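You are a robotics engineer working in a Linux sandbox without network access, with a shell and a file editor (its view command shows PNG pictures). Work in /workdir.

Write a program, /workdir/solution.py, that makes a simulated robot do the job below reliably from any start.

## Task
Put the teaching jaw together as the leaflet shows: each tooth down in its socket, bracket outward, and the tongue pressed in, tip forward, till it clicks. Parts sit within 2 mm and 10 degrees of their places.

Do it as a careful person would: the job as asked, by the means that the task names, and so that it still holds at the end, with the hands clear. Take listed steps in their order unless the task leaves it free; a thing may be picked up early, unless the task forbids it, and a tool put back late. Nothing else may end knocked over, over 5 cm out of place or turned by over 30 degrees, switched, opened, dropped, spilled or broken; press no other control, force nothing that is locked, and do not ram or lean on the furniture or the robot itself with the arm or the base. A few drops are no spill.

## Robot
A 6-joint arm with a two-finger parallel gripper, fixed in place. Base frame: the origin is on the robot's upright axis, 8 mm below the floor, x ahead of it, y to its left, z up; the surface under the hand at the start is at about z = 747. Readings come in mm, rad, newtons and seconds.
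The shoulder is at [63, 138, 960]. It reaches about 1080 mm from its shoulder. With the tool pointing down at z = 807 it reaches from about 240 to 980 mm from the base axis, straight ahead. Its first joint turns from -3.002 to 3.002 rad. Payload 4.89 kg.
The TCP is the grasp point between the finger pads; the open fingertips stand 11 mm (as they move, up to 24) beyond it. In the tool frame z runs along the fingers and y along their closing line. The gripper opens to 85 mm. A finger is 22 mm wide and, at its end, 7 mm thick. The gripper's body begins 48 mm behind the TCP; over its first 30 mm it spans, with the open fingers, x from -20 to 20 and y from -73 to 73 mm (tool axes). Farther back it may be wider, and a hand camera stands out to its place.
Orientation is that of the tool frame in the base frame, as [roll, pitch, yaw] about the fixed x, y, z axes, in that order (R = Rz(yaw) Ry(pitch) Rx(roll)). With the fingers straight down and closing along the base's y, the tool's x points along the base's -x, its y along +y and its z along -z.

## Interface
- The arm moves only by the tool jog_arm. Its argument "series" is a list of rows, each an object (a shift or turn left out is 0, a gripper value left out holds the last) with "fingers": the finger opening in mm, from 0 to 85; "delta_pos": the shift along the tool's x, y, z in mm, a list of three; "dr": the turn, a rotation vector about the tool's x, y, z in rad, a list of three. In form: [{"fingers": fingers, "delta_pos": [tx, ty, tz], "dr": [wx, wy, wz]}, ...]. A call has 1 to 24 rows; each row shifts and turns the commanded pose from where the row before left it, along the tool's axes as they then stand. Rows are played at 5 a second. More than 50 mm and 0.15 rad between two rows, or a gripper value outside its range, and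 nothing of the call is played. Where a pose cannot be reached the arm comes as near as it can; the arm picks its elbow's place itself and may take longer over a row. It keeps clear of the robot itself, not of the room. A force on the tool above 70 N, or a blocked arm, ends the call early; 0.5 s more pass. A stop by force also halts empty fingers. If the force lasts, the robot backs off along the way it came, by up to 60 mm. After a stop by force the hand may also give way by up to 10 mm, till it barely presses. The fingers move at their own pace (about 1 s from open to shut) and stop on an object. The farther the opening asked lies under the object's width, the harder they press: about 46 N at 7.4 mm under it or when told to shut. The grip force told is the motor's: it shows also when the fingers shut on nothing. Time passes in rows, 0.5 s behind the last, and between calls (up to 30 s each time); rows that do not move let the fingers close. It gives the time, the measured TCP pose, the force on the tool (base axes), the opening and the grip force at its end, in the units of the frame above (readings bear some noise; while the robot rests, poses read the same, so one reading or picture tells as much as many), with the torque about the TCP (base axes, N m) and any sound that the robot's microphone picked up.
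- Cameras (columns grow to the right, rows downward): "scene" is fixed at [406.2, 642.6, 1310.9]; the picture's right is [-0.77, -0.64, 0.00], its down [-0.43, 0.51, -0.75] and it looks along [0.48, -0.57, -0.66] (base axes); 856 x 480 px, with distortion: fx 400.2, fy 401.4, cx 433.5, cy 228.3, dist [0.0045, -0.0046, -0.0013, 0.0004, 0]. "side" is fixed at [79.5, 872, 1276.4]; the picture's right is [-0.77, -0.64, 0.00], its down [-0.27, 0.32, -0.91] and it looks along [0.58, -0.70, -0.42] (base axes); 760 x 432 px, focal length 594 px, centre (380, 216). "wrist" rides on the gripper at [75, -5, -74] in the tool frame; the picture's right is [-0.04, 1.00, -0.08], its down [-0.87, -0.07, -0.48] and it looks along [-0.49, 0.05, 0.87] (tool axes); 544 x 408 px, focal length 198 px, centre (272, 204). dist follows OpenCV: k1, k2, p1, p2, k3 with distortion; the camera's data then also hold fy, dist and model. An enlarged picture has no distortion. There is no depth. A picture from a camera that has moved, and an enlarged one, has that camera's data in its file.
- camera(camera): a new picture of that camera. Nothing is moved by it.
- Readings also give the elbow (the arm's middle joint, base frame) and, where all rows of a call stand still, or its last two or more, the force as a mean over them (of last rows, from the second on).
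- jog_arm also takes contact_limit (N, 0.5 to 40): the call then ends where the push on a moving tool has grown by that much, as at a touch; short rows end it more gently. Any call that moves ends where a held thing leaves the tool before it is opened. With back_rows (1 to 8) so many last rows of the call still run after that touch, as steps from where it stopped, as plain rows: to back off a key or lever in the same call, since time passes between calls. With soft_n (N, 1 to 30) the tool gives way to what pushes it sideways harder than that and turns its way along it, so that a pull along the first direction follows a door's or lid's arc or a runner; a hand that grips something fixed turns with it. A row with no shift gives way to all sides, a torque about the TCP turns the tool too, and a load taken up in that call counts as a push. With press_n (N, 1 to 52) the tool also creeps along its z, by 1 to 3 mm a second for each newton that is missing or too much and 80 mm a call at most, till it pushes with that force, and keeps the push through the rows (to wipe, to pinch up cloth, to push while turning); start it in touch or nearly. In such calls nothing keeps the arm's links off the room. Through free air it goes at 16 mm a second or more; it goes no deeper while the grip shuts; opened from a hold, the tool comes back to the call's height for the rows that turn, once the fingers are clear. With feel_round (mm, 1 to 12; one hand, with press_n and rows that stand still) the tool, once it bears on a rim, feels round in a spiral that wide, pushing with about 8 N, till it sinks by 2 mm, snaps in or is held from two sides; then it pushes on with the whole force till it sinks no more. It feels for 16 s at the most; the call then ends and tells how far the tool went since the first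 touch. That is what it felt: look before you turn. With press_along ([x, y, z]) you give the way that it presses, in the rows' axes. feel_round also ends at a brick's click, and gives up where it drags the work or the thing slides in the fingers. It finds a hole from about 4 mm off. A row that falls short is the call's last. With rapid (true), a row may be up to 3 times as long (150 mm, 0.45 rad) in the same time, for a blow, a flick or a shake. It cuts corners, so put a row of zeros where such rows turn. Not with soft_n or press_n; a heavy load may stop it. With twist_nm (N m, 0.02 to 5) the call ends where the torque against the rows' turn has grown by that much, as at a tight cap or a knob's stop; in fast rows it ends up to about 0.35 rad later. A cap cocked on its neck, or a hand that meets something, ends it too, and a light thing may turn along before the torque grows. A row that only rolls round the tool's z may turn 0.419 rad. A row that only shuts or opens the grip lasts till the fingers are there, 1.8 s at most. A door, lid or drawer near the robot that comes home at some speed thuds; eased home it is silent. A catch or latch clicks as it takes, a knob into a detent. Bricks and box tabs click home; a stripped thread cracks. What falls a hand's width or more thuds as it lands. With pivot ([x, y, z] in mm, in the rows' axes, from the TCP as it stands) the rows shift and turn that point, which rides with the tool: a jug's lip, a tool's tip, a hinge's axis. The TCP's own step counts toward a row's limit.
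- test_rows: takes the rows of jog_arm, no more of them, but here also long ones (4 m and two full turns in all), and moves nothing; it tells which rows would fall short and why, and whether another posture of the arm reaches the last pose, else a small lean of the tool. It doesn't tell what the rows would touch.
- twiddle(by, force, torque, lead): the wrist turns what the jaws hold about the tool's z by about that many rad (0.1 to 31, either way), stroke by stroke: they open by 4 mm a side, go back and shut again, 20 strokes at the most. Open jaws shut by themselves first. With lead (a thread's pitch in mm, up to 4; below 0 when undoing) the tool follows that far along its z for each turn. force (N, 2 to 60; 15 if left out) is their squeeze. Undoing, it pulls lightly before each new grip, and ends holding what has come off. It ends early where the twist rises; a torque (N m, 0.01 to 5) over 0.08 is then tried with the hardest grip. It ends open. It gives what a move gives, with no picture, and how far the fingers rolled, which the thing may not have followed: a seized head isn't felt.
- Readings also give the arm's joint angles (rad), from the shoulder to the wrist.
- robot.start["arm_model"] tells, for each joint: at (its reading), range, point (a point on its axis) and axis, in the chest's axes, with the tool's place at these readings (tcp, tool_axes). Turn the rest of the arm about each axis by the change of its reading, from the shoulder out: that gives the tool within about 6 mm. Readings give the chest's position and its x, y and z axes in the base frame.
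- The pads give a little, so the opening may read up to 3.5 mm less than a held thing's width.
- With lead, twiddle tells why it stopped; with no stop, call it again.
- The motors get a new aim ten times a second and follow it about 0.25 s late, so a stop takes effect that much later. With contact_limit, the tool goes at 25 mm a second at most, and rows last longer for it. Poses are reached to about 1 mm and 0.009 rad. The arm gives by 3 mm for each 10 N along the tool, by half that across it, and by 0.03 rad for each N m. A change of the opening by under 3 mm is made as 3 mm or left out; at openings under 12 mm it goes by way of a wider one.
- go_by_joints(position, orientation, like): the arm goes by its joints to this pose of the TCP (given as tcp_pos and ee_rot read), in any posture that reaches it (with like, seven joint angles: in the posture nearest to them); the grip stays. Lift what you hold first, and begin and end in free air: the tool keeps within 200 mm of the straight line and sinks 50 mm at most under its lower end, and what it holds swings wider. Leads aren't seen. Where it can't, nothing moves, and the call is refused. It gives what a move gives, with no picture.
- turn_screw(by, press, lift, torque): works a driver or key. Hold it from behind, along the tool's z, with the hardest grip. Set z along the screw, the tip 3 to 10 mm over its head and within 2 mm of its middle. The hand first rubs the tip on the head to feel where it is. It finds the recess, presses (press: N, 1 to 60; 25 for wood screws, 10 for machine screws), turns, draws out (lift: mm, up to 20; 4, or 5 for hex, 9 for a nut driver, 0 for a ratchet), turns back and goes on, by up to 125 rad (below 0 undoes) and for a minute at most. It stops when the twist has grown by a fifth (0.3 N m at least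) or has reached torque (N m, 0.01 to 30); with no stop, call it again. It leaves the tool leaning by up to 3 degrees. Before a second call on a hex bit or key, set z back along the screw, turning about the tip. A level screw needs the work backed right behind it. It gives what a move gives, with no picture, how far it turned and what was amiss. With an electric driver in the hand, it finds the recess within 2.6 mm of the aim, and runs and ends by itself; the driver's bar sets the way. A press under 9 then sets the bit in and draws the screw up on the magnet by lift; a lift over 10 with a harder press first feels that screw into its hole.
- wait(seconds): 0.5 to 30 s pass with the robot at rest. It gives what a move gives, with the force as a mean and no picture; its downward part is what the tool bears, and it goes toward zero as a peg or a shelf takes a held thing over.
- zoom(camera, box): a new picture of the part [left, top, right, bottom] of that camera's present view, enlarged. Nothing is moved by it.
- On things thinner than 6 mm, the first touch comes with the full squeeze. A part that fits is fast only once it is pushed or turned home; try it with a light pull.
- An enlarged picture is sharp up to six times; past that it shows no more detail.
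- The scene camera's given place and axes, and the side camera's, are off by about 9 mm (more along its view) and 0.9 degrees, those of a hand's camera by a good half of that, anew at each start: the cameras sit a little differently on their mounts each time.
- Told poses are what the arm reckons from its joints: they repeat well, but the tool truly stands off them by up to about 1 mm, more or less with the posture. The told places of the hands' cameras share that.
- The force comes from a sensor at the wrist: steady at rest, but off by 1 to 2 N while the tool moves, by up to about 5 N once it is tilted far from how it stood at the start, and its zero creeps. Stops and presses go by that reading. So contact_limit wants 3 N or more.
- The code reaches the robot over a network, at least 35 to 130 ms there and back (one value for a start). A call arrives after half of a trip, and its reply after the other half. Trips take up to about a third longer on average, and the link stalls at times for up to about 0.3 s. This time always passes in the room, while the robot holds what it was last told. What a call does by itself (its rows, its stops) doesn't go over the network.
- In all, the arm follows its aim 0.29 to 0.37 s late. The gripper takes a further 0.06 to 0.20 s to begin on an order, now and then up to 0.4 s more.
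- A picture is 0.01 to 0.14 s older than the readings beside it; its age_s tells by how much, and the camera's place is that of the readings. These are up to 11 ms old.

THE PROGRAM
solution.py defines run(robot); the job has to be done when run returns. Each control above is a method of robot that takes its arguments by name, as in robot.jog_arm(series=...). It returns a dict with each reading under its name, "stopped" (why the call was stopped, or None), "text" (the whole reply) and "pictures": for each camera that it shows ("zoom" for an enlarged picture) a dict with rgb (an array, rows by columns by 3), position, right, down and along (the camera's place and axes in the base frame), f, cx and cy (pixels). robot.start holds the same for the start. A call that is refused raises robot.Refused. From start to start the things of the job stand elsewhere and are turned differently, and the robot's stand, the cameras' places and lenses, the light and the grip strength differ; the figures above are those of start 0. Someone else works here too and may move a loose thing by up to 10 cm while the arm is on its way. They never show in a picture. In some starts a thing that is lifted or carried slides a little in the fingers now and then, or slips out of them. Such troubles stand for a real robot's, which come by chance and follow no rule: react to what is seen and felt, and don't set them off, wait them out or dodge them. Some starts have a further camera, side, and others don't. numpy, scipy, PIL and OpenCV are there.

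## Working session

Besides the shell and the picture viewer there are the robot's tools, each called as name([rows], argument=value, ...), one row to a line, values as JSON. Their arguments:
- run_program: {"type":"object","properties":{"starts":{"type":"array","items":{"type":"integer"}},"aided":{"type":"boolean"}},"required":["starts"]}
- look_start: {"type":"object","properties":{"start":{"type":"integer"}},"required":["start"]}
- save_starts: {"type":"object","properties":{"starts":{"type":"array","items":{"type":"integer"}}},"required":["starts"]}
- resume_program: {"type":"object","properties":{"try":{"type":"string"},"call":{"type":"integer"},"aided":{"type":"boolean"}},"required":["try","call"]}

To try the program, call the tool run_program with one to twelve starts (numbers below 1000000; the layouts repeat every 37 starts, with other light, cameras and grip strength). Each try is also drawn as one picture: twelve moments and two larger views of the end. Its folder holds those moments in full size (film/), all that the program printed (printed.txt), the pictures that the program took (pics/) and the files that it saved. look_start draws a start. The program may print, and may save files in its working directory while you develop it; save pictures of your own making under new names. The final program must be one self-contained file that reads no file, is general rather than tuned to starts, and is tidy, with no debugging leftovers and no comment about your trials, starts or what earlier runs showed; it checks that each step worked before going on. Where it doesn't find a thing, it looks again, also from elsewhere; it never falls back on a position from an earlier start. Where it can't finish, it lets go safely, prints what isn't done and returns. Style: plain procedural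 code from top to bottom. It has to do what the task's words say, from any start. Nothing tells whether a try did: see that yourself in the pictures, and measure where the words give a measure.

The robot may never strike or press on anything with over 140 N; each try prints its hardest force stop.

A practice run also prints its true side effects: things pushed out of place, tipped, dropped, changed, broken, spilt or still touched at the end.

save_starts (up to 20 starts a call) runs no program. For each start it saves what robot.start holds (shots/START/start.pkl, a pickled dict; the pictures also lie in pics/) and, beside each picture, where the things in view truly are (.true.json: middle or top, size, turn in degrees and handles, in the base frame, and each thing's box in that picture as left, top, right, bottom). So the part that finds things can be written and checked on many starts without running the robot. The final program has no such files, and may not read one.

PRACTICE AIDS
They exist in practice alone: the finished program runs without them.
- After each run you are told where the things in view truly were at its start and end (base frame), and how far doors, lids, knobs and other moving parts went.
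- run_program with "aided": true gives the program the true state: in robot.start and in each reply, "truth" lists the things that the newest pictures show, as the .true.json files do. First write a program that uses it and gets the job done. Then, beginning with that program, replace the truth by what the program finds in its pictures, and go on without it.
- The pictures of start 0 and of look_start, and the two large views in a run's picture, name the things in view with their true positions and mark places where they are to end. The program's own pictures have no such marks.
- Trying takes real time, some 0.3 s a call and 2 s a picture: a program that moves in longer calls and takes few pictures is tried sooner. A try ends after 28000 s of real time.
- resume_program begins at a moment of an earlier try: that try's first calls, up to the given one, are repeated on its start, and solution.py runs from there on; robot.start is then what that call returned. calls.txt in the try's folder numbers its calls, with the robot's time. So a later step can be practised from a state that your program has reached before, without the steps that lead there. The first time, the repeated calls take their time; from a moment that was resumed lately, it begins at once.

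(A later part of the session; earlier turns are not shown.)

```bash
cd /workdir && sed -n 520,1000p solution.py
```

```text
    aim = unit(np.column_stack([-low - 0.2 * half / distance, across, np.ones_like(low)]))
    R = rot_z(yaw) @ DOWN
    R = swing(np.einsum("nij,nj->ni", R, aim), -sides[which]) @ R
    Ts = pose(R, point + (distance + farther)[:, None] * sides[which] - R @ S.eye[:3, 3])
    rolls, now = joints_for(Ts)[:, 5], joints_for(S.tool[None])[0, 5]
    cost = (astray[which] + 4 * (1 + R[:, 2, 2]) + farther / 60 + 2 * abs(across) * half / distance
            + (0.35 * abs(rolls - now) if roll is None else abs(rolls - roll)))
    order = np.argsort(cost)
    order = order[reachable(Ts[order])]
    for batch in np.array_split(order, 20):
        free = batch[headroom(Ts[batch]) > 0] if len(batch) else []
        if len(free):
            travel(Ts[free[0]], None if S.held else 55)
            return photo(point, half)
    raise Setback("the camera cannot get a view of a place")


def ramp(x, zero, one):
    return np.clip((x - zero) / (one - zero), 0, 1)


def typical_hue(pic):
    return np.median(pic.hue[::4, ::4], (0, 1))


def redness(pic):
    return ramp(pic.hue[..., 0] - typical_hue(pic)[0], 0.15, 0.35).astype(np.float32)


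# ---------------------------------------------------------------- finding the jaw

def match_jaw(pic, jaw, reach, step, turns=(0,), sizes=(1,)):
    """Searches round a pose for where the empty seats look dark and the filled ones bright.

    Gives the mean contrast there, and the pose, scaled by the size that suits best.
    """
    edge = 1 + 0.8 * step
    bright, dark = rims(0.8 - edge, count=8), rims(0.8 + edge, count=8)
    for seat in (part.seat for part in S.parts if part.seat is not None):
        bright[seat] = dark[seat] + 14 * UP
        dark[seat] += 28 * SEATS[seat].T[:3, 1]
    shifts = grid(*[np.arange(-reach, reach + 0.1, step)] * 2, [0])
    best = (-1, jaw)
    for turn, size in grid(turns, sizes):
        T = jaw @ pose(size * rot_z(turn), 0 * UP)
        a, b = (sample(pic.light, project(pic, apply(T, np.vstack(p)) + shifts[:, None]))
                for p in (bright, dark))
        contrast = np.nansum((a - b).clip(-0.4, 0.4), 1) / (np.isfinite(a - b).sum(1) + 10)
        if contrast.max() > best[0]:
            best = (contrast.max(), moved(T, shifts[contrast.argmax()]))
    return best


def rim_edges(pic, jaw, reach):
    """Points on the open seats' rims, the pixels where they show, and the rims' normals."""
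    outer, inner, around, within = (project(pic, apply(jaw, rims(*where)))
                                    for where in ((0, 0), (CHAMFER, CHAMFER), (-1.5, 0), (3, 0)))
    along = np.roll(outer, -1, 1) - np.roll(outer, 1, 1)
    normal = unit(along[..., ::-1] * [-1, 1])
    offsets = np.linspace(-reach, reach, 31) * pic.f / norm(camera_of(pic)[:3, 3] - jaw[:3, 3])

    def rise_at(pixels):
        a, b = (sample(pic.light, pixels[:, :, None] + (offsets + d)[:, None] * normal[:, :, None])
                for d in (0.6, -0.6))
        return a - b

    shows = (np.sum((outer - inner) * normal, -1) > 0)[..., None]
    merit = np.sqrt(abs(rise_at(outer))) + shows * np.sqrt(np.maximum(rise_at(inner), 0))
    hollow = (sample(pic.light, around) - sample(pic.light, within) > 0.1).mean(1) > 0.5
    good = (merit.max(-1) > 0.35) & (hollow & np.isin(range(len(SEATS)), empty_seats()))[:, None]
    return rims()[good], (outer + offsets[merit.argmax(-1)][..., None] * normal)[good], normal[good]


def fit_jaw(pics, jaw, calibrate):
    """Fits the jaw's pose to its rims; to calibrate, also its size and the camera's mount."""
    mount = S.mount
    stiffness = np.r_[[0.01] * 5 + [0.25] * 6 if calibrate else [2] * 3 + [100] * 8,
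                      [5] * 3 * len(pics)]
    x = np.zeros(len(stiffness))

    def poses(x):
        S.mount = mount @ pose(rot(x[8:11] / 500), x[5:8])
        T = jaw @ pose((1 + x[4] / 100) * rot_z(x[2] / 100), x[[0, 1, 3]])
        return T, [moved(T, sag) for sag in x[11:].reshape(-1, 3)]

    def misfit(x):
        off = np.concatenate([np.sum((project(pic, apply(T, points)) - pixels) * normals, 1)
                              for pic, T, (points, pixels, normals) in zip(pics, poses(x)[1], seen)])
        return np.r_[off / (1 + (off / 0.7) ** 2) ** 0.25, stiffness * x]

    for search, reach in ((24 if calibrate else 4, 2.5), (3, 1.8), (1, 1.2), (0, 0.8), (0, 0.8)):
        seen = [rim_edges(pic, match_jaw(pic, T, search, 1)[1], reach)
                for pic, T in zip(pics, poses(x)[1])]
        x = least_squares(misfit, x, max_nfev=12).x
    T = poses(x)[0]
    if min(match_jaw(pic, T, 0, 1)[0] for pic in pics) < 0.12:
        S.mount = mount
        return False
    S.jaw, S.size = pose(T[:3, :3] / T[2, 2], T[:3, 3]), S.size * T[2, 2]
    S.table = S.jaw[2, 3] - JAW_HEIGHT * S.size
    for part in S.parts:
        part.T = part.T if part.seat is None else seat_pose(part.seat)
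    return True


def spot_jaw(pic):
    """The middle of the largest red patch at the jaw's height, if it is as large as the jaw."""
    cells = grid(np.arange(250, 1100, 5), np.arange(-800, 900, 5), [S.table + 40]).reshape(170, -1, 3)
    share = cv2.GaussianBlur(np.nan_to_num(sample(redness(pic), project(pic, cells))), (0, 0), 11)
    return cells.reshape(-1, 3)[share.argmax()] if share.max() > 0.5 else None


def fit_leaflet(pics, guesses):
    """Fits the leaflet's stand (x, y, turn, size) to its edges and its nine red drawings."""
    panels = grid([0], [-130, 0, 130], [45, 122, 205])[:, None]
    pairs = [[np.vstack(panels + oval(a, b, 2, 8)[:, [2, 0, 1]]) for a, b in ((17, 11), (48, 37))],
             [np.vstack([np.vstack([grid([0], np.arange(-180, 181, 40), [d]),
                                    grid([0], [d - 200, 200 - d], [15, 35, 240, 270])])
                         for d in way * np.array([1.5, 3, 7])]) for way in (1, -1)]]
    colours = [[redness(pic), ramp((pic.hue - typical_hue(pic)) @ np.float32([1, -1]), 0, 0.15)]
               + 0 * pic.light for pic in pics]

    def frames(v):
        return pose(rot_z(v[:, 2] / 200) @ rot_y(LEAFLET_LEAN), v[:, :3] * [1, 1, 0] + S.table * UP)

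    def contrast(v):
        T, total = frames(v), -((v[:, 3] - 200) / 80) ** 2
        T[:, :3, :3] *= v[:, 3, None, None] / 200
        for k, pair in enumerate(pairs):
            a, b = (np.array([sample(colour[k], project(pic, apply(T, points)))
                              for pic, colour in zip(pics, colours)]) for points in pair)
            total += np.nansum(a - b, (0, 2)) / np.maximum(np.isfinite(a - b).sum((0, 2)), 60)
        return total

    first = guesses[contrast(guesses).argmax()]
    for spread in (8, -5, 2):
        best = minimize(lambda v: -contrast(v[None])[0], first, method="Nelder-Mead",
                        options={"initial_simplex": first + spread * np.eye(5, 4, -1), "xatol": 0.2})
        first = best.x
    if best.fun < -0.6:
        S.leaflet = Record(fit=first, T=frames(first[None])[0], size=first[3] / 200)
    return best.fun < -0.6


def find_jaw():
    """Finds the jaw and the leaflet; the first time it also calibrates the camera."""
    first, ahead = S.jaw is None, heading(S.tool[:3, 3])
    stands = grid(np.arange(20, 420, 9), np.arange(-300, 300, 16), np.arange(-105, 106, 15), [200])
    for turn in (0.15, 0.5, -0.3, 0.9, -0.8, 0):
        out = flat(ahead + turn)
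        spot = spot_jaw(look(760 * out + (S.table + 40) * UP, 400, UP - 0.7 * out, 500))
        if spot is None:
            continue
        S.fronts = [look(spot + [220, 0, 40], 330, [-0.9, 0, 1], 520, roll) for roll in (-1.3, 1.3)]
        if not fit_leaflet(S.fronts, stands + [*spot[:2], 0, 0]):
            continue
        spot[2] = S.table + JAW_HEIGHT * S.size
        pics = [look(spot, 125, distance=330)]
        contrast, jaw = match_jaw(pics[0], moved(np.eye(4), spot), 36, 3, np.arange(0, 6.28, 0.07),
                                  (0.88, 0.94, 1, 1.06, 1.12) if first else (1,))
        if contrast < 0.15:
            continue
        jaw = match_jaw(pics[0], jaw, 3, 1, np.arange(-4, 5) / 100,
                        np.arange(96, 105) / 100 if first else (1,))[1]
        views = [([0, 0.7, 1], 190, 1.2), ([-0.7, 0, 1], 200, 0), ([0, -0.7, 1], 190, -1.2),
                 ([0.4, -0.2, 1], 200, -2.2), ([0, 0.7, 1], 220, -1.2)]
        pics += [look(jaw[:3, 3], 115, *view) for view in views[:5 * first]]
        if fit_jaw(pics, jaw, first):
            return
    raise Setback("the jaw and its leaflet are nowhere to be seen")


# ---------------------------------------------------------------- a map of the table

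MAP_SHAPE = (900, 1200)  # cells of 1 mm along x and y


def cells_of(points):
    """Rows and columns of the map."""
    at = np.round(points[..., :2] - S.corner[:2]).astype(int)
    return at[..., 0].clip(0, MAP_SHAPE[0] - 1), at[..., 1].clip(0, MAP_SHAPE[1] - 1)


def on_map(points):
    return (points - S.corner)[:, 1::-1]


def height_at(heights, points):
    return S.table + heights[cells_of(points)]


def height_map(parts):
    """How high the racks, the jaw and these parts stand over each cell of the table."""
    heights = np.zeros(MAP_SHAPE, np.float32)
    for rack in S.racks:
        fill_hull(heights, on_map(rack), RACK_HEIGHT * S.size)
    for outline in (arch(28, 31.6, 94, -41), arch(22, 27, 85, -30), arch(19, 24, 83, -12),
                    arch(16, 21, 81, 0), arch(-17, -22, 81, -MOUTH_DEPTH)):
        fill_hull(heights, on_map(outline), outline[0, 2] - S.table)
    for part in parts:
        skin, own = apply(part.T, S.models[part.kind].skin), np.zeros_like(heights)
        for z in np.arange(skin[:, 2].max(), skin[:, 2].min(), -2)[::-1]:
            fill_hull(own, on_map(skin[skin[:, 2] > z - 2]), z - S.table)
        np.maximum(heights, own, out=heights)
    return heights


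def room_map(parts):
    """For levels 2 mm apart: how far each cell is from whatever reaches that level."""
    heights = height_map(parts)
    levels = np.arange(1, min(heights.max(), 130) + 2.5, 2)
    return np.array([cv2.convertScaleAbs(cv2.distanceTransform(
        (heights < z).astype(np.uint8), cv2.DIST_L2, 5).clip(0, 100), alpha=2) for z in levels])


def clearance(room, Ts, opening):
    """The gap that is left beside the hand and the arm at each pose; below 0 they collide."""
    gaps, within = np.full(len(Ts), -1.0), reachable(Ts)
    if within.any():
        centres, radii = arm_balls(Ts[within], np.broadcast_to(opening, len(Ts))[within])
        over = centres[..., 2] - radii - S.table
        level = ((over - 1.5) // 2).astype(int).clip(0, len(room) - 1)
        beside = room[(level, *cells_of(centres))] / 2 - 0.5 - 1.1 * radii
        gap = np.minimum(beside.min(1), leaflet_gap(centres, 1.2 * radii) - 2)
        gaps[within] = np.where((over - 0.15 * radii).min(1) > 0.3, gap, -1)
    return gaps


def from_above(pics, masks, height):
    """What each picture's mask shows at that height over each cell of the map."""
    cells = grid(*map(range, MAP_SHAPE), [height]).reshape(*MAP_SHAPE, 3) + S.corner
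    return [sample(mask.astype(np.float32), project(pic, cells)) for pic, mask in zip(pics, masks)]


def rack_coloured(hues):
    red, blue = np.moveaxis(hues - S.table_hue, -1, 0)
    return np.maximum(blue, 0) - red > 0.32


def map_racks(pics):
    """Finds the racks: blue or green blocks of the right size."""
    masks, top = [], RACK_HEIGHT * S.size
    for pic in pics:
        mask = rack_coloured(pic.hue).astype(np.uint8)
        cv2.drawContours(mask, contours(mask), -1, 1, -1)
        hidden = cv2.dilate(redness(pic).round(), None, iterations=2) > mask
        masks.append(np.where(hidden | np.isnan(pic.light), np.nan, mask - 0.5))
    votes = np.nan_to_num(from_above(pics, masks, top - 3) + from_above(pics, masks, 2))
    solid = (votes.clip(0, 1).sum(0) + 4 * votes.clip(-1, 0).sum(0) > 0).astype(np.uint8)
    disc = cv2.getStructuringElement(cv2.MORPH_ELLIPSE, (21, 21))
    for outline in contours(cv2.morphologyEx(solid, cv2.MORPH_OPEN, disc)):
        box = cv2.minAreaRect(outline)
        square = cv2.contourArea(cv2.convexHull(outline)) > 0.85 * np.prod(box[1])
        if square and 90 < min(box[1]) < 175 and 170 < max(box[1]) < 300:
            rack = np.c_[cv2.boxPoints(box)[:, ::-1], [top] * 4] + S.corner
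            S.racks = [old for old in S.racks if norm(old.mean(0) - rack.mean(0)) > 130] + [rack]


def learn_colours(pics):
    """Takes this light's colours from the racks and the teeth in them."""
    blues, whites = [], []
    for rack in S.racks:
        hues = np.vstack([pic.hue[covered(pic, [rack], 0) & np.isfinite(pic.light)]
                          for pic in pics])
        red = hues[:, 0] - S.table_hue[0]
        blues.append(np.percentile(hues[rack_coloured(hues), 1], 80))
        whites += list(hues[(red > 0.03) & (red < 0.25)])
    S.white = S.table_hue + [0.1, -0.12]
    if len(whites) > 500:  # glare and the rack's colour only ever make a crown look bluer
        S.white = np.percentile(whites, [50, 15], 0).diagonal() + [0, 0.012]
    S.rack_blue = max(blues, default=S.white[1] + 0.5) - S.white[1]


# ---------------------------------------------------------------- measuring parts

def rate_tongue(pic, red, blue):
    """Rates each pixel as tongue, which is more vivid than the gum and may differ in tint."""
    flesh, vivid = ramp(red, 0.2, 0.4), red + 0.52 * pic.light
    pic.tint = np.expm1(blue) / np.expm1(red).clip(0.1) + 0 * vivid
    mouth = covered(pic, [gum_hull()]) & (red > 0.3) & np.isfinite(vivid)
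    if mouth.any() and not S.held:
        vivid, tint = vivid[mouth] - np.percentile(vivid[mouth], 35), pic.tint[mouth]
        odds = ramp(vivid, 0.05, 0.21)
        if S.tongue_tint is not None:
            odds += 10 * (abs(tint - np.median(tint[vivid <= 0])) - abs(tint - S.tongue_tint))
        flesh[mouth] *= ramp(odds, 0.25, 0.75)
    return flesh


def classify(pic):
    """Rates each pixel as crown, root, bracket and tongue."""
    red, blue = np.moveaxis(pic.hue - S.white, -1, 0)
    on_rack = covered(pic, [rack - 0.04 * (rack - rack.mean(0)) for rack in S.racks], 0)
    cool = np.where(on_rack, -0.8, np.subtract(*(S.table_hue - S.white)))
    ivory = (ramp(red - blue, 0.75 * cool, 0.35 * cool) * ramp(red, -0.3, -0.15)
             * ramp(red + 0.3 * np.minimum(blue, 0), 0.2, 0.1) * ramp(pic.light, 3.5, 3.9))
    yellow = ramp(blue + 0.6 * np.maximum(red, 0), -0.05, -0.12)
    bracket, glow = ramp(blue, 0.3, 0.5) * ramp(red, 0.5, 0.3), pic.light + blue
    blue_rack = (blue - red > 0.55) & (blue > S.rack_blue - 0.15) & np.isfinite(glow)
    if blue_rack.mean() > 0.05:
        bracket *= ramp(blue - S.rack_blue, 0.05, 0.17)
        bracket *= ramp(glow - np.median(glow[blue_rack]), -0.3, -0.1)
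    flesh = rate_tongue(pic, red, blue)
    pic.rated = np.dstack([ivory * (1 - yellow), ivory * yellow, bracket, flesh]).astype(np.float32)
    pic.rated[np.isnan(pic.light)] = np.nan
    pic.maps = pic.rated
    pic.shades = np.dstack([pic.light, 1.5 * red, 2.5 * blue]).astype(np.float32)


def blank(pic, parts):
    """Blanks the pixels that these parts, the jaw's foot and the leaflet account for."""
    foot = np.vstack([arch(29, 33, 96, z) for z in (-JAW_HEIGHT, -40)])
    side = np.array([(-2, 204, -2), (-2, 204, 290), (180, 204, 105)])
    stand = apply(S.leaflet.T, np.vstack([side, side * [1, -1, 1]]) * S.leaflet.size)
    known = covered(pic, [bare_skin(part.kind, part.T)[::3] for part in parts], 4)
    known |= covered(pic, [foot, stand]) & ~covered(pic, [gum_hull()], 0)
    pic.maps = np.where(known[..., None], np.nan, pic.rated)


def sunk(kind, T):
    """Whether a part at this pose has its root in a hole."""
    tip = apply(T, -S.models[kind].depth * UP)
    return T[2, 2] > 0.8 and height_at(S.ground, tip) > max(tip[2] + 8, S.table + 20)


def outlines(pic, kind, T):
    """The colour, corners and corner pixels of each piece of a part, from far to near."""
    pieces, eye = S.models[kind].pieces, apply(inv(T), camera_of(pic)[:3, 3])
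    order = [CROWN] if sunk(kind, T) else [ROOT, CROWN] if eye[2] > 0 else [CROWN, ROOT]
    if BRACKET in pieces:
        order.insert(2 if eye[1] < pieces[BRACKET][0, 1] + 0.1 * norm(eye) else 0, BRACKET)
    found = []
    for piece in order:
        points = apply(T, pieces[piece])
        pixels = project(pic, points)
        hull = cv2.convexHull(pixels.astype(np.float32), returnPoints=False)[:, 0]
        found.append((FLESH if kind == "tongue" else piece, points[hull], pixels[hull]))
    return found


def edges(pic, kind, T, reach):
    """Seeks the part's edges within reach of its outline.

    Gives points of the outline, their outward directions, how far out the edge is, and weights.
    """
    camera = camera_of(pic)
    pixel = ((T[:3, 3] - camera[:3, 3]) @ camera[:3, 2]) / pic.f
    probes = np.zeros((0, 8))
    for colour, points, pixels in outlines(pic, kind, T):
        corners = np.column_stack([points, pixels])
        sides = np.roll(corners, -1, 0) - corners
        lengths, count = norm(sides[:, 3:]), (40, 28, 12, 60)[colour]
        ends, normals = np.cumsum(lengths), unit(sides[:, [4, 3]] * [1, -1])
        at = (np.arange(count) + 0.5) / count * ends[-1]
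        i = np.searchsorted(ends, at)
        spots = corners[i] + sides[i] * (1 - (ends[i] - at) / lengths[i])[:, None]
        outside = (probes[:, 3:5] @ normals.T - np.sum(pixels * normals, 1)).max(1) > 0.3 / pixel
        probes = np.vstack([probes[outside], np.c_[spots, normals[i], [colour] * count]])
    points, pixels, normals = probes[:, :3], probes[:, 3:5], probes[:, 5:7]
    step = max(reach / pixel / 12, 0.3)
    rays = pixels[:, None] + step * np.arange(-17, 18)[:, None] * normals[:, None]
    own = sample(pic.maps, rays)[np.arange(len(probes)), :, probes[:, 7].astype(int)]
    runs = np.lib.stride_tricks.sliding_window_view(own, 5, 1).mean(-1)
    inside, outside = runs[:, :25], runs[:, 6:]
    shades, gap = sample(pic.shades, rays), int(np.clip(round(0.8 / step), 1, 3))
    change = norm(shades[:, 5 + gap:30 + gap] - shades[:, 5 - gap:30 - gap])
    merit = np.nan_to_num(0.6 * (inside - outside) + change / (change + 0.2) * (1 + inside) / 2
                          - 0.12 * np.linspace(-1, 1, 25) ** 2)
    weights = ramp(merit.max(1), 0.1, 0.6) * np.isfinite(own[:, 11:24]).all(1)
    seen = apply(inv(camera), points)
    outward = np.c_[normals, -np.sum(normals * seen[:, :2], 1) / seen[:, 2]] @ camera[:3, :3].T
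    return points, outward, (merit.argmax(1) - 12) * step * seen[:, 2] / pic.f, weights


def fit(pics, kind, T, slack=(5, 5, 3, 0.5, 0.5, 0.5), axes=np.eye(3), reaches=(6, 4, 2.5, 1.5, 1)):
    """Moves a part's pose till its outlines lie on the edges in the pictures.

    slack tells how freely it may shift along the axes and turn about them.
    """
    spring = np.kron(np.eye(2), axes.T) / np.array(slack)[:, None]
    spring, total = spring.T @ spring, np.zeros(6)
    for reach in reaches:
        points, outward, off, weights = map(np.concatenate, zip(*[edges(pic, kind, T, reach)
                                                                  for pic in pics]))
        middle = apply(T, S.models[kind].middle)
        A, change = np.c_[outward, np.cross(points - middle, outward)], np.zeros(6)
        for soft in (0.8, 0.4, 0.25):
            w = weights / (1 + ((off - A @ change) / (soft * reach)) ** 2) / (0.3 * reach) ** 2
            change = np.linalg.solve(A.T @ (A * w[:, None]) + spring, A.T @ (w * off) - spring @ total)
        total += change
        R = rot(change[3:])
        T = pose(R, middle + change[:3] - R @ middle) @ T
    return T


def agreement(pics, kind, T):
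    """How well the part's colours at this pose overlap those in the pictures, from 0 to 1."""
    shared, either = 0, 100
    for pic in pics:
        pieces = outlines(pic, kind, T)
        pixels = np.vstack([piece[2] for piece in pieces])
        step = np.ptp(pixels, axis=0).max() / 50
        corner, drawn = pixels.min(0) - 7 * step, np.full((64, 64), 9, np.uint8)
        for colour, _, pixels in pieces:
            fill_hull(drawn, (pixels - corner) / step, colour)
        maps = sample(pic.maps, corner + step * np.mgrid[:64, :64].T)
        near = (cv2.erode(drawn, np.ones((9, 9))) < 9) & np.isfinite(maps[..., 0])
        either += 0.2 * np.sum(drawn[~near] < 9)
        maps, drawn = maps[near], drawn[near]
        for colour in S.models[kind].colours:
            weight, fill = (2, 0.7) if colour == BRACKET else (1, 1)
            own = drawn == colour
            shared += weight * maps[own, colour].sum()
            either += weight * (fill * own.sum() + maps[~own, colour].sum())
    return shared / either


def presence(pic, part):
    blank(pic, other_than(part))
    return agreement([pic], part.kind, part.T)


def rests(kind, T):
    """1 for a pose that bears on the table, a rack or the jaw; less if it floats or sinks."""
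    points = bare_skin(kind, T)
    gap = (points[:, 2] - height_at(S.ground, points)).min()
    if kind != "tongue" and not sunk(kind, T):  # a lying tooth may dip into a hole
        gap = max(gap, min(points[:, 2].min() - S.table, 0))
    return 1 - 0.2 * ramp(abs(gap), 2, 10)


def bulk(pics, spot, colours, radius):
    """The middle and volume of the lump near the spot that has these colours in all pictures."""
    span = np.linspace(-2.5, 2.5, 31) * radius
    cells = spot + grid(span, span, span).reshape(31, 31, 31, 3)
    seen = np.array([sample(pic.maps, project(pic, cells))[..., colours].sum(-1) for pic in pics])
    solid = np.nan_to_num(seen, nan=0.5).min(0) * np.nan_to_num(seen).max(0)
    solid *= cells[..., 2] > height_at(S.ground, cells)
    nearness = np.exp(-(norm(cells - spot) / (2.5 * radius)) ** 2)
    middle = cells.reshape(-1, 3)[(gaussian_filter(solid, 2) * nearness).argmax()]
    for _ in range(3):
        weights = (solid + 1e-6) * (norm(cells - middle) < radius)
        middle = np.tensordot(weights, cells, 3) / weights.sum()
    return middle, weights.sum() * (span[1] - span[0]) ** 3


def best_fit(pics, kind, middle, turns, count):
    """The part fitted from those turns about its middle that suit the pictures best."""
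    Ts = sorted((pose(R, middle - R @ S.models[kind].middle) for R in turns),
                key=lambda T: -agreement(pics, kind, T))
    Ts = [fit(pics, kind, T) for T in Ts[:count]]
    parts = [Record(kind=kind, T=T, seat=None,
                    score=agreement(pics, kind, T) * rests(kind, T)) for T in Ts]
    return max(parts, key=lambda part: part.score)


def identify(pics, spot, kinds):
    """Which of these kinds of part is at the spot, and how it lies; None if none is."""
    tongue = kinds == ["tongue"]
    whole, volume = bulk(pics, spot, [FLESH], 50) if tongue else bulk(pics, spot, [CROWN, ROOT], 20)
    if volume < 500:
        return None
    rolls = spins = rot_z(np.arange(12) * np.pi / 6)
    if tongue:
        likely = [(whole, [UP])]
        spins = np.vstack([rot_y(np.arange(12) * np.pi / 6) @ flip for flip in rolls[::6]])
    else:
        crown, (root, volume) = bulk(pics, whole, [CROWN], 20)[0], bulk(pics, whole, [ROOT], 18)
        likely = [(crown, [UP])] + [(crown, [unit(crown - root)])] * int(volume > 150)
    tried = []
    for guesses in (likely, [(whole, unit(grid(*[[-1, 0.01, 1]] * 3)))]):
        for middle, axes in guesses:
            turns = np.vstack([swing(UP, axis) @ rolls for axis in axes])
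            found = sorted((best_fit(pics, kind, middle, turns, 1 + min(len(axes), 6))
                            for kind in kinds), key=lambda part: -part.score)
            tried += found + [best_fit(pics, part.kind, middle_of(part), part.T[:3, :3] @ spins,
                                       12 if tongue else 3) for part in found[:2]]
        best = max(tried, key=lambda part: part.score + 0.04 * bool(lack(part.kind))
                   - 0.08 * (len(likely) > 1 and sunk(part.kind, part.T)))
        if best.score > (0.9 if tongue else 0.7):
            break
```

```bash
cd /workdir && sed -n 1000,1370p solution.py
```

```text
            break
    pale_floor = ramp(np.nanmean([pic.maps[..., CROWN] for pic in pics]), 0.15, 0.3)
    return best if best.score > max(0.66 - 0.04 * S.surveys, 0.52 + 0.12 * pale_floor) else None


def close_looks(spot, others, sides, half):
    hiding = height_map(others)
    pics = [look(spot, half, side, hiding=hiding) for side in sides]
    for pic in pics:
        classify(pic)
        blank(pic, others)
    return pics


def unexplained(pics, colours, least):
    """Places of patches in these colours, at least that many square mm, that no known part explains."""
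    spots = []
    for pic in pics:
        blank(pic, S.parts)
        mask = (np.nan_to_num(pic.maps[..., colours]).sum(-1) > 0.5).astype(np.uint8)
        mask = cv2.morphologyEx(mask, cv2.MORPH_OPEN, np.ones((5, 5)))
        mask[[0, -1]], mask[:, [0, -1]] = 1, 1
        cv2.floodFill(mask, None, (0, 0), 0)
        _, _, stats, middles = cv2.connectedComponentsWithStats(mask)
        depths = np.arange(100, 900, 2)
        for area, pixel in zip(stats[1:, 4], middles[1:]):
            ray = apply(camera_of(pic), np.outer(depths, [*(pixel - pic.centre) / pic.f, 1]))
            hit = np.argmax(ray[:, 2] < height_at(S.ground, ray) + 12)
            area = area * (depths[hit] / pic.f) ** 2
            if hit and least < area < 40 * least and 300 < norm(ray[hit, :2] - S.shoulder[:2]) < 1150:
                spots.append((area, ray[hit]))
    return [spot for _, spot in sorted(spots, key=lambda found: (found[0] < 4 * least, found[1][1]))]


def lack(kind):
    """How many more parts of this kind the jaw takes than are known."""
    return sum(seat.kind == kind for seat in SEATS) - sum(part.kind == kind for part in S.parts)


def measure(spot, kinds):
    """Takes a close look round the spot and notes the part that is there."""
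    sides = [UP + 0.65 * flat(heading(spot) + turn + 0.5 * np.sin(2.4 * (S.surveys - 1)))
             for turn in (-1.1, np.pi, 1.1)]
    part = identify(close_looks(spot, S.parts, sides, S.models[kinds[0]].view + 3), spot, kinds)
    if part and all(norm(middle_of(part) - middle_of(other)) > 10 for other in S.parts):
        S.parts.append(part)
        if lack(part.kind) < 0:
            S.parts = other_than(min(loose(part.kind), key=lambda other: other.score))
        return part
    return None


def survey():
    """Looks over the table, each time from other places, and measures the parts not known yet."""
    askew = min(S.surveys, 1) * flat(2.4 * S.surveys)
    S.surveys += 1
    around = [(-140, 330), (150, 330), (150, 20), (-140, 20), (-140, -290), (150, -290)]
    pics = [look(np.r_[S.jaw[:2, 3] + offset, S.table] + 40 * askew, 215, UP + 0.3 * askew, 430)
            for offset in around]
    fit_leaflet(S.fronts + pics, S.leaflet.fit + grid(*[np.arange(-18, 19, 3)] * 3, [-8, 0, 8]))
    S.table_hue = np.median([typical_hue(pic) for pic in pics], 0)
    map_racks(pics)
    if S.white is None:
        learn_colours(pics)
    S.ground = height_map([])
    for pic in pics:
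        classify(pic)
    for part in loose():
        if max(presence(pic, part) for pic in pics) < 0.35:
            S.parts = other_than(part)
    for kinds, colours, least in ((["tongue"], [FLESH], 900), (list(KIT)[:-1], [CROWN, ROOT], 60)):
        visited = [np.zeros(3)]
        while any(map(lack, kinds)) and len(visited) < 30:
            spots = [spot for spot in unexplained(pics, colours, least)
                     if norm(np.array(visited) - spot).min() > 20]
            if not spots:
                break
            visited.append(spots[0])
            measure(spots[0], [kind for kind in kinds if empty_seats(kind)])


# ---------------------------------------------------------------- planning

REGRASP_COST = 8.0
RAKING_REACH = 1054.0  # how far out the fingers still get behind a lying part with ease
GYRATION = 22.0  # how far from its middle a lying part bears on the table


def pinch(points, firm):
    """The width, its middle and a cost for each set of points, given from the fingertips.

    Only the first `firm` points, those of the crown, give a good hold.
    """
    beyond = np.maximum(abs(points[..., 0]) - 11, abs(points[..., 2] + 18) - 18)
    sides = np.array([points[..., 1], -points[..., 1]])
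    inner, held, outer = (np.where(beyond < margin, sides, -99) for margin in (-3.5, -0.5, 2.5))
    ends = held.max(-1)
    width = ends.sum(0)
    touch = np.exp((held - ends[..., None]).clip(-9, 0) / 0.4)
    spots = np.einsum("snp,npk->snk", touch / touch.sum(-1, keepdims=True), points[..., ::2])
    skew = norm(spots[0] - spots[1]) / np.maximum(width, 1)
    wedge, brink = (outer.max(-1).sum(0) - width) / 6, (width - inner.max(-1).sum(0)) / 6
    holds = (skew < 0.45) & (wedge < 0.4) & (brink < 1) & (width > 9) & (width < 76)
    cost = (20 * skew ** 2 + 10 * wedge + 6 * np.minimum(brink, 0.6)
            + 25 * ramp(width - held[..., :firm].max(-1).sum(0), 0, 2))
    return width, (ends[0] - ends[1]) / 2, np.where(holds, cost, np.inf)


def grasps(part):
    """Tool poses that hold the part, its widths there, and costs.

    The closing line is level, but it also follows a tongue that lies aslant.
    """
    skin, crown = bare_skin(part.kind, part.T), apply(part.T, S.models[part.kind].crown)
    tongue, axis, centre = part.kind == "tongue", part.T[:3, 2], middle_of(part)
    pitch, lift, aside = grid(np.linspace(-1.14, 1.14, 13), [1.3, 2.5, 5, 8, 10, 12, 16, 35],
                              [-30, -22, -14, -7, -3, 0, 3, 7, 14, 22, 30]).T
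    slants = [0, 0.7, 1] if tongue and 0.6 < axis[2] < 0.98 else [0]
    found = []
    for slant, yaw in grid(slants, np.arange(-2, 3) / 8 if tongue else np.arange(18) * np.pi / 18):
        base = swing(UP, UP + slant * (axis - UP))
        foot = centre + base[:, 2] * ((crown - centre) @ base[:, 2]).min()
        yaw += heading(part.T[:3, 1 if tongue or abs(axis[2]) > 0.7 else 2] @ base)
        R = base @ rot_z(yaw) @ rot_y(pitch) @ DOWN
        tips = (foot + np.outer(aside - 7 * np.sin(pitch), base @ flat(yaw))
                + np.outer(lift + 9.7 * abs(np.sin(pitch)), base[:, 2]))
        width, middle, cost = pinch((skin - tips[:, None]) @ R, len(crown))
        x, y, z = abs(R[0, :, 1] @ part.T[:3, :3])
        cost += 1.5 * pitch ** 2 + 0.06 * abs(aside)
        if tongue:
            cost += 30 * y + 15 * min(x, z)
        else:
            cost += 3 * np.arccos(min(max(x, y), 1)) + 0.5 * x + 12 * ramp(z, 0.42, 0.7)
        Ts = pose(R, tips + middle[:, None] * R[..., 1] - tip_reach(width - 3)[:, None] * R[..., 2])
        good = np.isfinite(cost)
        for flip in (np.eye(4), np.diag([-1, -1, 1, 1])):
            found.append((Ts[good] @ flip, width[good], cost[good]))
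    return map(np.concatenate, zip(*found))


def tightness(gap):
    return np.where(gap < 0, np.inf, np.interp(gap, [0, 1, 2, 5], [12, 3, 1, 0]))


def mistrust(Ts):
    """A cost for tool poses like those that have failed."""
    return sum(4 * ramp(norm(Ts[..., :3, 3] - T[:3, 3]), 12, 0) * (Ts[..., :3, 1] @ T[:3, 1]) ** 8
               for T in S.failed)


def insertions(kind, in_hand, width, room):
    """Where a part may be let go over its seats (seat, height), and the costs for each hold."""
    heights = [0] if kind == "tongue" else S.size * np.array([5, 9, 13, 17, 21])
    options = [(seat, height) for seat in empty_seats(kind) for height in heights]
    costs = []
    for seat, height in options:
        Ts = moved(seat_pose(seat), height * UP) @ inv(in_hand)
        gap = np.minimum(clearance(room, Ts, width - 1), clearance(room, Ts, width + 6))
        gap[~reachable(moved(Ts, (40 - height) * UP))] = -1
        costs.append(tightness(gap) + 5 * (1 + Ts[:, 2, 2]) + (height / 12) ** 2)
    return options, np.array(costs)


def best_grasp(part):
    """The grasp that has room at the part and, if it can be, at the part's seat too."""
    room = room_map(S.parts)
    Ts, width, cost = grasps(part)
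    cost[~reachable(moved(Ts, 15 * UP))] = np.inf
    spares = np.array([5.5, 8, 14])
    tight = np.array([tightness(clearance(room, Ts, width + spare)) for spare in spares])
    cost += tight.min(0) + 3 * ramp((Ts @ S.eye)[:, 2, 3] - S.table, 70, 30)
    cost += mistrust(Ts)
    order = np.argsort(cost)[:np.isfinite(cost).sum()]
    best = None
    for batch in (order[i:i + 200] for i in range(0, len(order), 200)):
        if best and cost[batch[0]] > best.cost:
            break
        onward = insertions(part.kind, inv(Ts[batch]) @ part.T, width[batch], room)[1].min(0)
        inverted = ramp(Ts[batch, :3, 2] @ part.T[:3, 2], 0.3, 1)
        total = cost[batch] + np.minimum(onward, REGRASP_COST * (1 + S.regrasps + 2 * inverted))
        i = batch[total.argmin()]
        if not best or total.min() < best.cost:
            best = Record(T=Ts[i], width=width[i], cost=total.min(), risk=cost[i],
                          opening=width[i] + spares[tight[:, i].argmin()])
    return best


def touches(point):
    """Tool poses that set the shut fingers' lowest edge level on the point, and their costs."""
    yaw, lean, roll = grid(joints_for(pose(DOWN, [point]))[0, 0] + np.arange(24) * np.pi / 12,
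                           [0, 0.15, 0.3, 0.4, 0.5, 0.56, 0.62, *np.arange(0.66, 0.95, 0.02)],
                           np.arange(4) * np.pi / 2).T
    R = rot_z(yaw) @ rot_y(lean) @ rot_z(roll) @ DOWN
    edge = tip_reach(0) * UP - np.sign(R[:, 2].round(3)) * [10, 7, 0]
    Ts = pose(R, point - np.einsum("nij,nj->ni", R, edge))
    good = reachable(Ts) & reachable(moved(Ts, 12 * UP))
    return Ts[good], (10 * lean + 0.1 * abs(joints_for(Ts)[:, 5]))[good]


def finger_ends(Ts):
    return apply(Ts, grid([-11, -4, 4, 11], [-8, -3, 3, 8], tip_reach(0) - np.array([0, 4, 9])))


def pushes(aim, room, heights):
    """Ways for the shut fingers to go through the aim, from beside the lump that is there."""
    found, (poses, effort) = [], touches(aim)
    for way in map(flat, np.arange(0, 6.2, 0.26) if len(poses) else []):
        cost = 0.2 * effort + 2 * abs(way @ poses[:, :3, :2]).min(1)
        Ts, cost = poses[np.argsort(cost)[:150]], np.sort(cost)[:150]
        tips, backs = finger_ends(Ts) + 2 * UP, np.arange(50, 0, -1)
        hits = [(height_at(heights, tips - back * way) > tips[..., 2]).any(1) for back in backs]
        Ts = moved(Ts, -np.outer(backs[np.argmax(hits, 0)] + 1.5, way))
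        Ts, cost = Ts[np.any(hits, 0)], cost[np.any(hits, 0)]
        for length in (0, 12, 18, 26, 40, 62):
            tight = tightness(clearance(room, moved(Ts, length * way), 0))
            Ts, cost = Ts[np.isfinite(tight)], (cost + 0.2 * tight)[np.isfinite(tight)]
            if length and len(cost):
                found.append(Record(T=Ts[cost.argmin()], shift=length * way, cost=cost.min()))
    return found


def slides(skin, heights, ways, astray):
    """How a lying part moves under each push, if the fingers pass that far to the side."""
    steps = np.array([way.shift / 40 for way in ways])
    tips = finger_ends(moved(np.array([way.T for way in ways]), astray * np.cross(UP, unit(steps))))
    centre, motions = skin.mean(0), np.tile(np.eye(4), (len(ways), 1, 1))
    slopes = np.dstack(np.gradient(gaussian_filter(1.0 * (heights > 0), 4)) + (0 * heights,))
    for k in range(40):
        local = apply(inv(motions), tips + k * steps[:, None])
        inside = height_at(heights, local) > local[..., 2] + 3
        contact = np.average(local, 1, np.dstack([inside + 1e-6] * 3))
        step, normal = np.einsum("ni,nij->nj", steps, motions[:, :3, :3]), unit(slopes[cells_of(contact)])
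        lever = np.cross(UP, contact - centre) / GYRATION
        force = unit(0.4 * normal + unit(step))
        torque = np.sum(lever * force, 1)
        give = np.sum(normal * (force + torque[:, None] * lever), 1).clip(0.5)
        amount = inside.any(1) * np.sum(normal * step, 1).clip(0) / give
        R = rot_z(amount * torque / GYRATION)
        motions = motions @ pose(R, centre + amount[:, None] * force - R @ centre)
    return motions


def best_push(part):
    """The push that brings a lying part nearest to where it can be grasped; None if none does."""
    room, skin = room_map(other_than(part)), bare_skin(part.kind, part.T)
    heights = np.where(height_map([part]) > S.ground, height_map([part]), 0)
    foot, axis = np.r_[skin.mean(0)[:2], skin[:, 2].min()], flat(heading(part.T[:, 2]))
    ways = [way for along, height in grid([0, 7, -8, 14, 21, -18], [3, 7, 10])
            for way in pushes(foot + along * axis + height * UP, room, heights)]
    if not ways:
        return None
    Ts, width, cost = grasps(part)
    good = np.argsort(cost)[:900:5]
    level = ((skin[:, 2] - S.table) // 2 + 1).astype(int).clip(0, len(room) - 1)

    def trouble(motion):
        gaps = room[(level, *cells_of(apply(motion, skin)))] / 2
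        risks = cost[good] + tightness(clearance(room, motion @ Ts[good], width[good] + 8))
        beyond = norm((apply(motion, foot) - S.shoulder)[:2]) - RAKING_REACH
        return (-4 * np.log(np.exp(-risks / 4).sum() + 0.05) + 100 * np.mean(gaps == 0)
                + 12 * ramp(gaps.min(), 32, 0) + 0.8 * max(beyond, 0))

    havens = np.array([shift for shift in grid(*[np.arange(-120, 121, 15)] * 2, [0])
                       if trouble(moved(np.eye(4), shift)) < 2] + [(S.shoulder - foot) * [1, 1, 0]])
    for astray in (-2.5, 2.5):
        for way, motion in zip(ways, slides(skin, heights, ways, astray)):
            shift = apply(motion, foot) - foot
            way.cost += (trouble(motion) + 0.2 * max(norm(havens - shift).min(), 10)
                         + 4 * ramp(norm(shift), 8, 0))
    return min(ways, key=lambda way: way.cost + 2 * mistrust(way.T))


def free_place():
    """A place on the bare table near the jaw, well within reach."""
    centre = S.corner + [*np.divide(MAP_SHAPE, 2), 0]
    pic = look(centre - 130 * flat(heading(centre)), 200, UP, 400)
    bare = (norm(cv2.blur(pic.hue, (5, 5)) - S.table_hue) < 0.15) & np.isfinite(pic.light)
    bare = (from_above([pic], [bare], 0)[0] > 0.5) & (height_map(other_than(S.held)) == 0)
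    space = cv2.distanceTransform(bare.astype(np.uint8), cv2.DIST_L2, 5)
    spots = centre + grid(np.arange(-240, 60, 5), np.arange(-250, 251, 5), [0])
    merit = (np.minimum(space[cells_of(spots)], 95) - 0.05 * norm(spots - centre)
             - 0.3 * np.maximum(abs(norm((spots - S.shoulder)[:, :2]) - 570) - 90, 0))
    return spots[merit.argmax()]


def resting_pose(part):
    """A tool pose that sets the held part on the table, ready for a better grasp."""
    spot = free_place()
    yaw, pitch, roll = grid(np.arange(0, 6.2, 0.2), np.linspace(-1.33, 1.33, 29),
                            np.linspace(-0.9, 0.9, 13) if part.kind == "tongue" else [0]).T
    Ts = pose(rot_z(yaw) @ rot_x(roll) @ rot_y(pitch) @ DOWN, spot)
    skin = apply(Ts @ S.in_hand, S.models[part.kind].skin[::5])
    fingers = arm_balls(Ts, S.opening + 10)[0][:, :2 * len(FINGER), 2].min(1)
    Ts = moved(Ts, spot - np.c_[skin.mean(1)[:, :2], np.minimum(skin[..., 2].min(1), fingers - 1)])
    axis = (Ts @ S.in_hand)[:, :3, 2]
    cost = tightness(clearance(room_map(other_than(part)), Ts, S.opening + 12)) + pitch ** 2
    cost += 3 * ramp((Ts @ S.eye)[:, 2, 3] - S.table, 70, 30) + 3 * ramp(joints_for(Ts)[:, 3], 3, 4.5)
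    if part.kind == "tongue":
        cost += 20 * np.arccos(axis[:, 2].clip(-1, 1)) + 5 * abs(roll)
    else:
        cost += 10 * abs(axis[:, 2] - 0.14) + 2 * abs(axis @ flat(heading(spot)))
    if not np.isfinite(cost.min()):
        raise Setback("there is no place to lay a part down")
    return Ts[cost.argmin()]


# ---------------------------------------------------------------- handling the parts

def lower(T, step=4):
    """Goes to the pose, stopping at a touch; tells how much too high the hand ends."""
    glide(T, step, contact_limit=7)
    return S.tool[2, 3] - T[2, 3]


def holding():
    return S.held is not None and S.opening > S.squeeze + 2.5


def let_go(back=0):
    """Opens the fingers, draws them that far back along themselves, and lifts them."""
    S.held = None
    set_fingers(S.opening + 8)
    glide(raised(moved(S.tool, -back * S.tool[:3, 2]), 40 - back), 8)


def glance(part):
    pic = photo(middle_of(part), S.models[part.kind].view)
    classify(pic)
    return pic


def offset(kind, T, place):
    """How far a part at T is shifted and turned from a place."""
    middle = S.models[kind].middle
    return apply(T, middle) - apply(place, middle), norm(turn_of(T[:3, :3] @ place[:3, :3].T))


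def pick(part, grasp):
    """Takes the part and lifts it."""
    S.failed.append(grasp.T)
    hover = raised(grasp.T, max(S.table + 110 - grasp.T[2, 3], 45))
    travel(hover, grasp.opening)
    pic = glance(part)
    blank(pic, other_than(part))
    seen = fit([pic], part.kind, part.T, (2, 2, 0.1, 0.01, 0.01, 0.05))
    shift, turn = offset(part.kind, seen, part.T)
    if agreement([pic], part.kind, seen) < 0.5 or norm(shift) > 2.5 or turn > 0.15:
        S.parts = other_than(part)
        S.busy = again = measure(middle_of(part), [part.kind])
        if not again or norm(middle_of(again) - middle_of(part)) > 12:
            raise Setback(f"the {part.kind} is no longer where it was")
        part, shift = again, middle_of(again) - middle_of(part)
        if norm(shift) > 2:
            return False
        travel(hover, grasp.opening)
    if part.kind == "tongue" and S.tongue_tint is None:
        S.tongue_tint = np.nanmedian(pic.tint[covered(pic, [bare_skin(part.kind, part.T)], 0)])
    T = moved(grasp.T, shift * [0.5, 0.5, 0])
    if lower(raised(T, 35), 5) > 4 or lower(T) > 2.5:
        raise Setback(f"the hand met something on its way to the {part.kind}")
    S.squeeze = max(grasp.width - 10, 0)
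    set_fingers(S.squeeze)
    S.held, S.in_hand = part, inv(grasp.T) @ part.T
    glide(raised(S.tool, 36), 5)
    if not holding():
        raise Setback(f"the fingers missed the {part.kind}")
    S.failed.pop()
    return True


def root_overlap(pic, kind, T):
```

```bash
cd /workdir && sed -n 1370,1670p solution.py
```

```text
def root_overlap(pic, kind, T):
    """How well the root at this pose overlaps what has its colour, from 0 to 1."""
    pieces, shown = S.models[kind].pieces, pic.maps[..., ROOT]
    root, crown = (covered(pic, [apply(T, p)], 0) for p in (pieces[ROOT], pieces[CROWN][32:]))
    return np.nansum(shown * (root > crown)) / (np.nansum(np.maximum(shown, root > crown)) + 300)


def check_hold(part):
    """Measures how the part sits in the fingers; tells whether that is much as it was.

    A crown lies in the fingers' shadow, so a tooth is measured by its root.
    """
    pic, model, middle = glance(part), S.models[part.kind], middle_of(part)
    ray = unit(middle - camera_of(pic)[:3, 3])
    aslant = unit(np.cross(ray, S.tool[:3, 1]))
    axes = np.column_stack([ray, np.cross(aslant, ray), aslant])
    if ROOT in model.colours:
        red, blue = np.moveaxis(pic.hue - S.white, -1, 0)
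        root = ramp(blue, -0.1, -0.2) * ramp(red + blue, 0.4, 0.25) + 0 * pic.light
        pic.maps[..., ROOT], pic.maps[..., CROWN] = root, 1 - root
        around = np.vstack([model.pieces[ROOT] + d for d in grid(*[[-8, 8]] * 3)])
        pic.maps[~covered(pic, [apply(part.T, around)])] = pic.maps[..., BRACKET] = np.nan
    seen = fit([pic], part.kind, part.T, (0.1, 0.2, 0.6, 0.02, 0.02, 0.005), axes)
    for R in rot(np.outer([0, -0.3, 0.3], ray)) if ROOT in model.colours else []:
        swung = fit([pic], part.kind, pose(R, middle - R @ middle) @ part.T,
                    (0.1, 2, 2, 0.2, 0.02, 0.005), axes)
        if root_overlap(pic, part.kind, swung) > root_overlap(pic, part.kind, seen) + 0.14:
            seen = swung
    shift, turn = offset(part.kind, seen, part.T)
    part.T, S.in_hand = seen, inv(S.tool) @ seen
    return norm(shift) < 2.5 and turn < 0.12


def check_jaw():
    """Makes sure of where the jaw stands; gives a picture of it."""
    pic = look(S.jaw[:3, 3], 115, UP, 230)
    if not fit_jaw([pic], S.jaw, False):
        find_jaw()
        pic = look(S.jaw[:3, 3], 115, UP, 230)
    S.ground = height_map([])
    return pic


def still_seated():
    """Whether all seated parts still show; those that do not are forgotten."""
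    pic = check_jaw()
    classify(pic)
    blank(pic, loose())
    count = len(S.parts)
    for part in [part for part in S.parts if part.seat is not None]:
        core = (bare_skin(part.kind, part.T) + middle_of(part)) / 2
        shown = sample(pic.maps, project(pic, core))[:, S.models[part.kind].colours].sum(1)
        if np.mean(shown < 0.3) > 0.7:
            S.parts = other_than(part)
    return len(S.parts) == count


def jaw_unmoved(seat):
    """Whether the sockets round the seat show where they were, past the held part."""
    pic = photo(seat_pose(seat)[:3, 3], 90)
    pic.light[covered(pic, [apply(S.held.T, S.models[S.held.kind].skin)])] = np.nan
    return match_jaw(pic, S.jaw, 2, 1)[0] > 0.1


def hover_over_seat(part):
    """Holds the part over the seat with most room; gives the seat and the height to let go at."""
    room = room_map(other_than(part))
    for _ in range(4):
        options, costs = insertions(part.kind, S.in_hand[None], S.opening + 1.5, room)
        if not np.isfinite(costs.min()):
            break
        seat, height = options[costs.argmin()]
        travel(raised(seat_pose(seat) @ inv(S.in_hand), 72))
        if check_hold(part):
            return seat, height
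    return None, None


def insert(part):
    """Lowers the held part into a seat of its kind and lets go; gives that seat, or None."""
    depth = S.models[part.kind].depth
    for attempt, sidestep in enumerate((0, 0, 3, -3)):
        seat, height = hover_over_seat(part)
        if seat is not None and (attempt or not jaw_unmoved(seat)):
            check_jaw()
            seat, height = hover_over_seat(part)
        if seat is None:
            break
        T = seat_pose(seat) @ inv(S.in_hand)
        T = moved(T, sidestep * np.cross(T[:3, 1], UP))
        glide(raised(T, 68))
        if lower(moved(T, (depth + 8) * UP), 5) < 3:
            if height + lower(moved(T, height * UP), 2.5) < depth - 4:
                let_go()
                return seat
        glide(raised(S.tool, 40), 8)
    return None


def lay_down(part):
    """Sets the held part on the table and measures how it has come to rest."""
    T = resting_pose(part)
    travel(raised(T, 85))
    if lower(moved(T, 15 * UP), 5) > 3:
        raise Setback("the hand met something over the table")
    lower(T, 2.5)
    let_go(36)
    S.parts = other_than(part)
    measure(middle_of(part), [part.kind])


def press(part, force):
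    """Pushes on the part's top with shut fingers, till it clicks or up to that force."""
    Ts, cost = touches(apply(part.T, S.models[part.kind].top * UP))
    cost += tightness(clearance(room_map(other_than(part)), Ts, 0))
    if not np.isfinite(cost).any():
        raise Setback(f"there is no room to press on the {part.kind}")
    T = Ts[np.argmin(cost + abs(Ts[:, :3, 0] @ part.T[:3, 0]))]
    travel(raised(T, 25), 0)
    idle = S.force[2]
    if lower(moved(T, 5 * UP), 5) < 3:
        lower(moved(T, -11 * UP), 1.5)
    for _ in range(30):
        if S.clicked or S.force[2] - idle > force or S.tool[2, 3] < T[2, 3] - 10:
            break
        glide(moved(S.tool, -1.5 * UP))
    glide(raised(S.tool, 50), 6)


def push(part, way):
    """Slides a part that cannot be grasped well into the open."""
    travel(raised(way.T, 75), 0)
    if lower(raised(way.T, 25), 5) < 3 and lower(way.T, 2.5) < 6:
        lower(moved(S.tool, way.shift))
    glide(raised(S.tool, 45), 8)
    S.parts = other_than(part)
    measure(middle_of(part) + 0.6 * way.shift, [part.kind])


def inspect(part, seat):
    """Measures a part in or near the seat; tells by how far it misses it."""
    place, model = seat_pose(seat), S.models[part.kind]
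    spot, outward = apply(place, model.middle), -place[:3, 1]
    pics = close_looks(spot, other_than(part), [UP + 0.9 * outward, UP - 0.6 * outward], model.view)
    seen = best_fit(pics, part.kind, spot, place[:3, :3] @ rot_z([0, np.pi]), 2)
    shift, turn = offset(part.kind, seen.T, place)
    part.T = seen.T
    if seen.score < 0.4 or turn > 2.5 * TURN_TOLERANCE:
        return np.inf
    return max(abs(shift[2]), norm(shift) - ARM_ERROR, TOLERANCE * turn / TURN_TOLERANCE)


def settle(part, seat):
    """Checks a part that is in its seat, and presses it home where it needs that."""
    miss = inspect(part, seat)
    if part.kind == "tongue":
        if miss < 6 and not S.clicked:
            press(part, 56)
        home = S.clicked and inspect(part, seat) < 6
    else:
        if TOLERANCE < miss < 12:
            press(part, 12)
            miss = inspect(part, seat)
        home = miss <= TOLERANCE
    if not home:
        raise Setback(f"the {part.kind} did not go home")
    part.seat, part.T = seat, seat_pose(seat)


def seat_under(part):
    """The empty seat in which a loose part already stands, if any."""
    for seat in empty_seats(part.kind):
        shift, turn = offset(part.kind, part.T, seat_pose(seat))
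        if norm(shift) < 5 and turn < 1.5 * TURN_TOLERANCE:
            return seat
    return None


def on_jaw(part):
    return norm(middle_of(part) - S.jaw[:3, 3]) < 110 and middle_of(part)[2] > S.table + 30


def urgency(part):
    """Parts that have fallen on the jaw come first, then those that need room at the seat."""
    failures = sum(norm(T[:3, 3] - middle_of(part)) < 40 for T in S.failed)
    return failures // 3, not on_jaw(part), sunk(part.kind, part.T)


def fetch(part):
    """Takes the part, or else pushes it to where that is easier; tells whether it is held."""
    grasp = best_grasp(part)
    if not grasp or grasp.risk > 8 + 2 * S.pushes:
        S.pushes += 1
        way = None if sunk(part.kind, part.T) else best_push(part)
        S.failed.append(way.T if way else part.T)
        if way:
            push(part, way)
            return False
    if not grasp:
        raise Setback(f"the hand cannot get at a loose {part.kind}")
    return pick(part, grasp)


def fill_seat(kind):
    """Brings one part of this kind into its seat, or else a step nearer to that."""
    due = [part for part in loose() if part.kind == kind or on_jaw(part)]
    if not due:
        raise Setback(f"no loose {kind} was found")
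    S.busy = part = min(due, key=urgency)
    seat = seat_under(part)
    if seat is None or S.tried.count(seat) % 3 == 2:
        if not fetch(part):
            return
        S.busy = part = S.held
        S.clicked = False
        seat = insert(part) if part.kind == kind and seat is None else None
    if seat is None:
        S.regrasps += 1
        lay_down(part)
    else:
        S.tried.append(seat)
        settle(part, seat)
        S.busy, S.regrasps, S.pushes = None, 0, 0
        if not still_seated():
            raise Setback("a part has come out of its seat")


def free_hand():
    """Leaves the hand empty and in free air."""
    try:
        note(S.robot.wait(seconds=1))
        if holding():
            lay_down(S.held)
    except Setback:
        if holding():
            lower(moved(S.tool, (S.table - S.tool[2, 3]) * UP), 5)
            let_go()
    S.held = None
    rise(max(-headroom(S.tool[None])[0], 0) + 10)


# ---------------------------------------------------------------- the job

MOST_STEPS, MOST_SETBACKS_PER_PART = 90, 9


def wake(robot):
    """Takes the robot's measures from its first readings; the kit's are rough guesses so far."""
    vars(S).update(robot=robot, shoulder=np.zeros(3), mount=np.eye(4), size=0.95, table=742.0,
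                   jaw=None, leaflet=None, racks=[], parts=[], white=None, tongue_tint=None,
                   held=None, busy=None, clicked=False,
                   surveys=0, regrasps=0, pushes=0, failed=[], tried=[])
    note(robot.start)
    joints = np.delete(robot.start["joint angles"], 2)
    S.shoulder = S.tool[:3, 3] - tool_at(joints[None])[0, :3, 3]
    S.lens = robot.camera(camera="wrist")["pictures"]["wrist"]
    S.eye = inv(S.tool) @ told_pose(S.lens)


def take_stock():
    """Finds the jaw and every part that is not known yet."""
    S.parts = other_than(S.busy)
    if S.white is None:
        find_jaw()
        S.models = {kind: model_of(**shape) for kind, shape in KIT.items()}
        S.corner = np.r_[S.jaw[:2, 3] - np.divide(MAP_SHAPE, 2), S.table]
    else:
        check_jaw()
    for _ in range(3):
        survey()
        if still_seated() and not any(map(lack, KIT)):
            break


def run(robot):
    troubles = (Setback, robot.Refused, ValueError, IndexError, cv2.error)
    wake(robot)
    stock_known, setbacks = False, []
    for _ in range(MOST_STEPS):
        to_do = [kind for kind in KIT for _ in empty_seats(kind)]
        if not to_do or setbacks.count(len(to_do)) > MOST_SETBACKS_PER_PART:
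            break
        try:
            if not stock_known:
                free_hand()
                take_stock()
            fill_seat(to_do[0])
            stock_known = True
        except troubles as trouble:
            print(f"Looking again: {trouble}.")
            setbacks.append(len(to_do))
            stock_known = False
    try:
        free_hand()
    except troubles as trouble:
        print(f"The hand could not be drawn back: {trouble}.")
    left = [SEATS[seat].kind for seat in empty_seats()]
    print("Not in place: " + ", ".join(left) if left else "The jaw is put together.")
```

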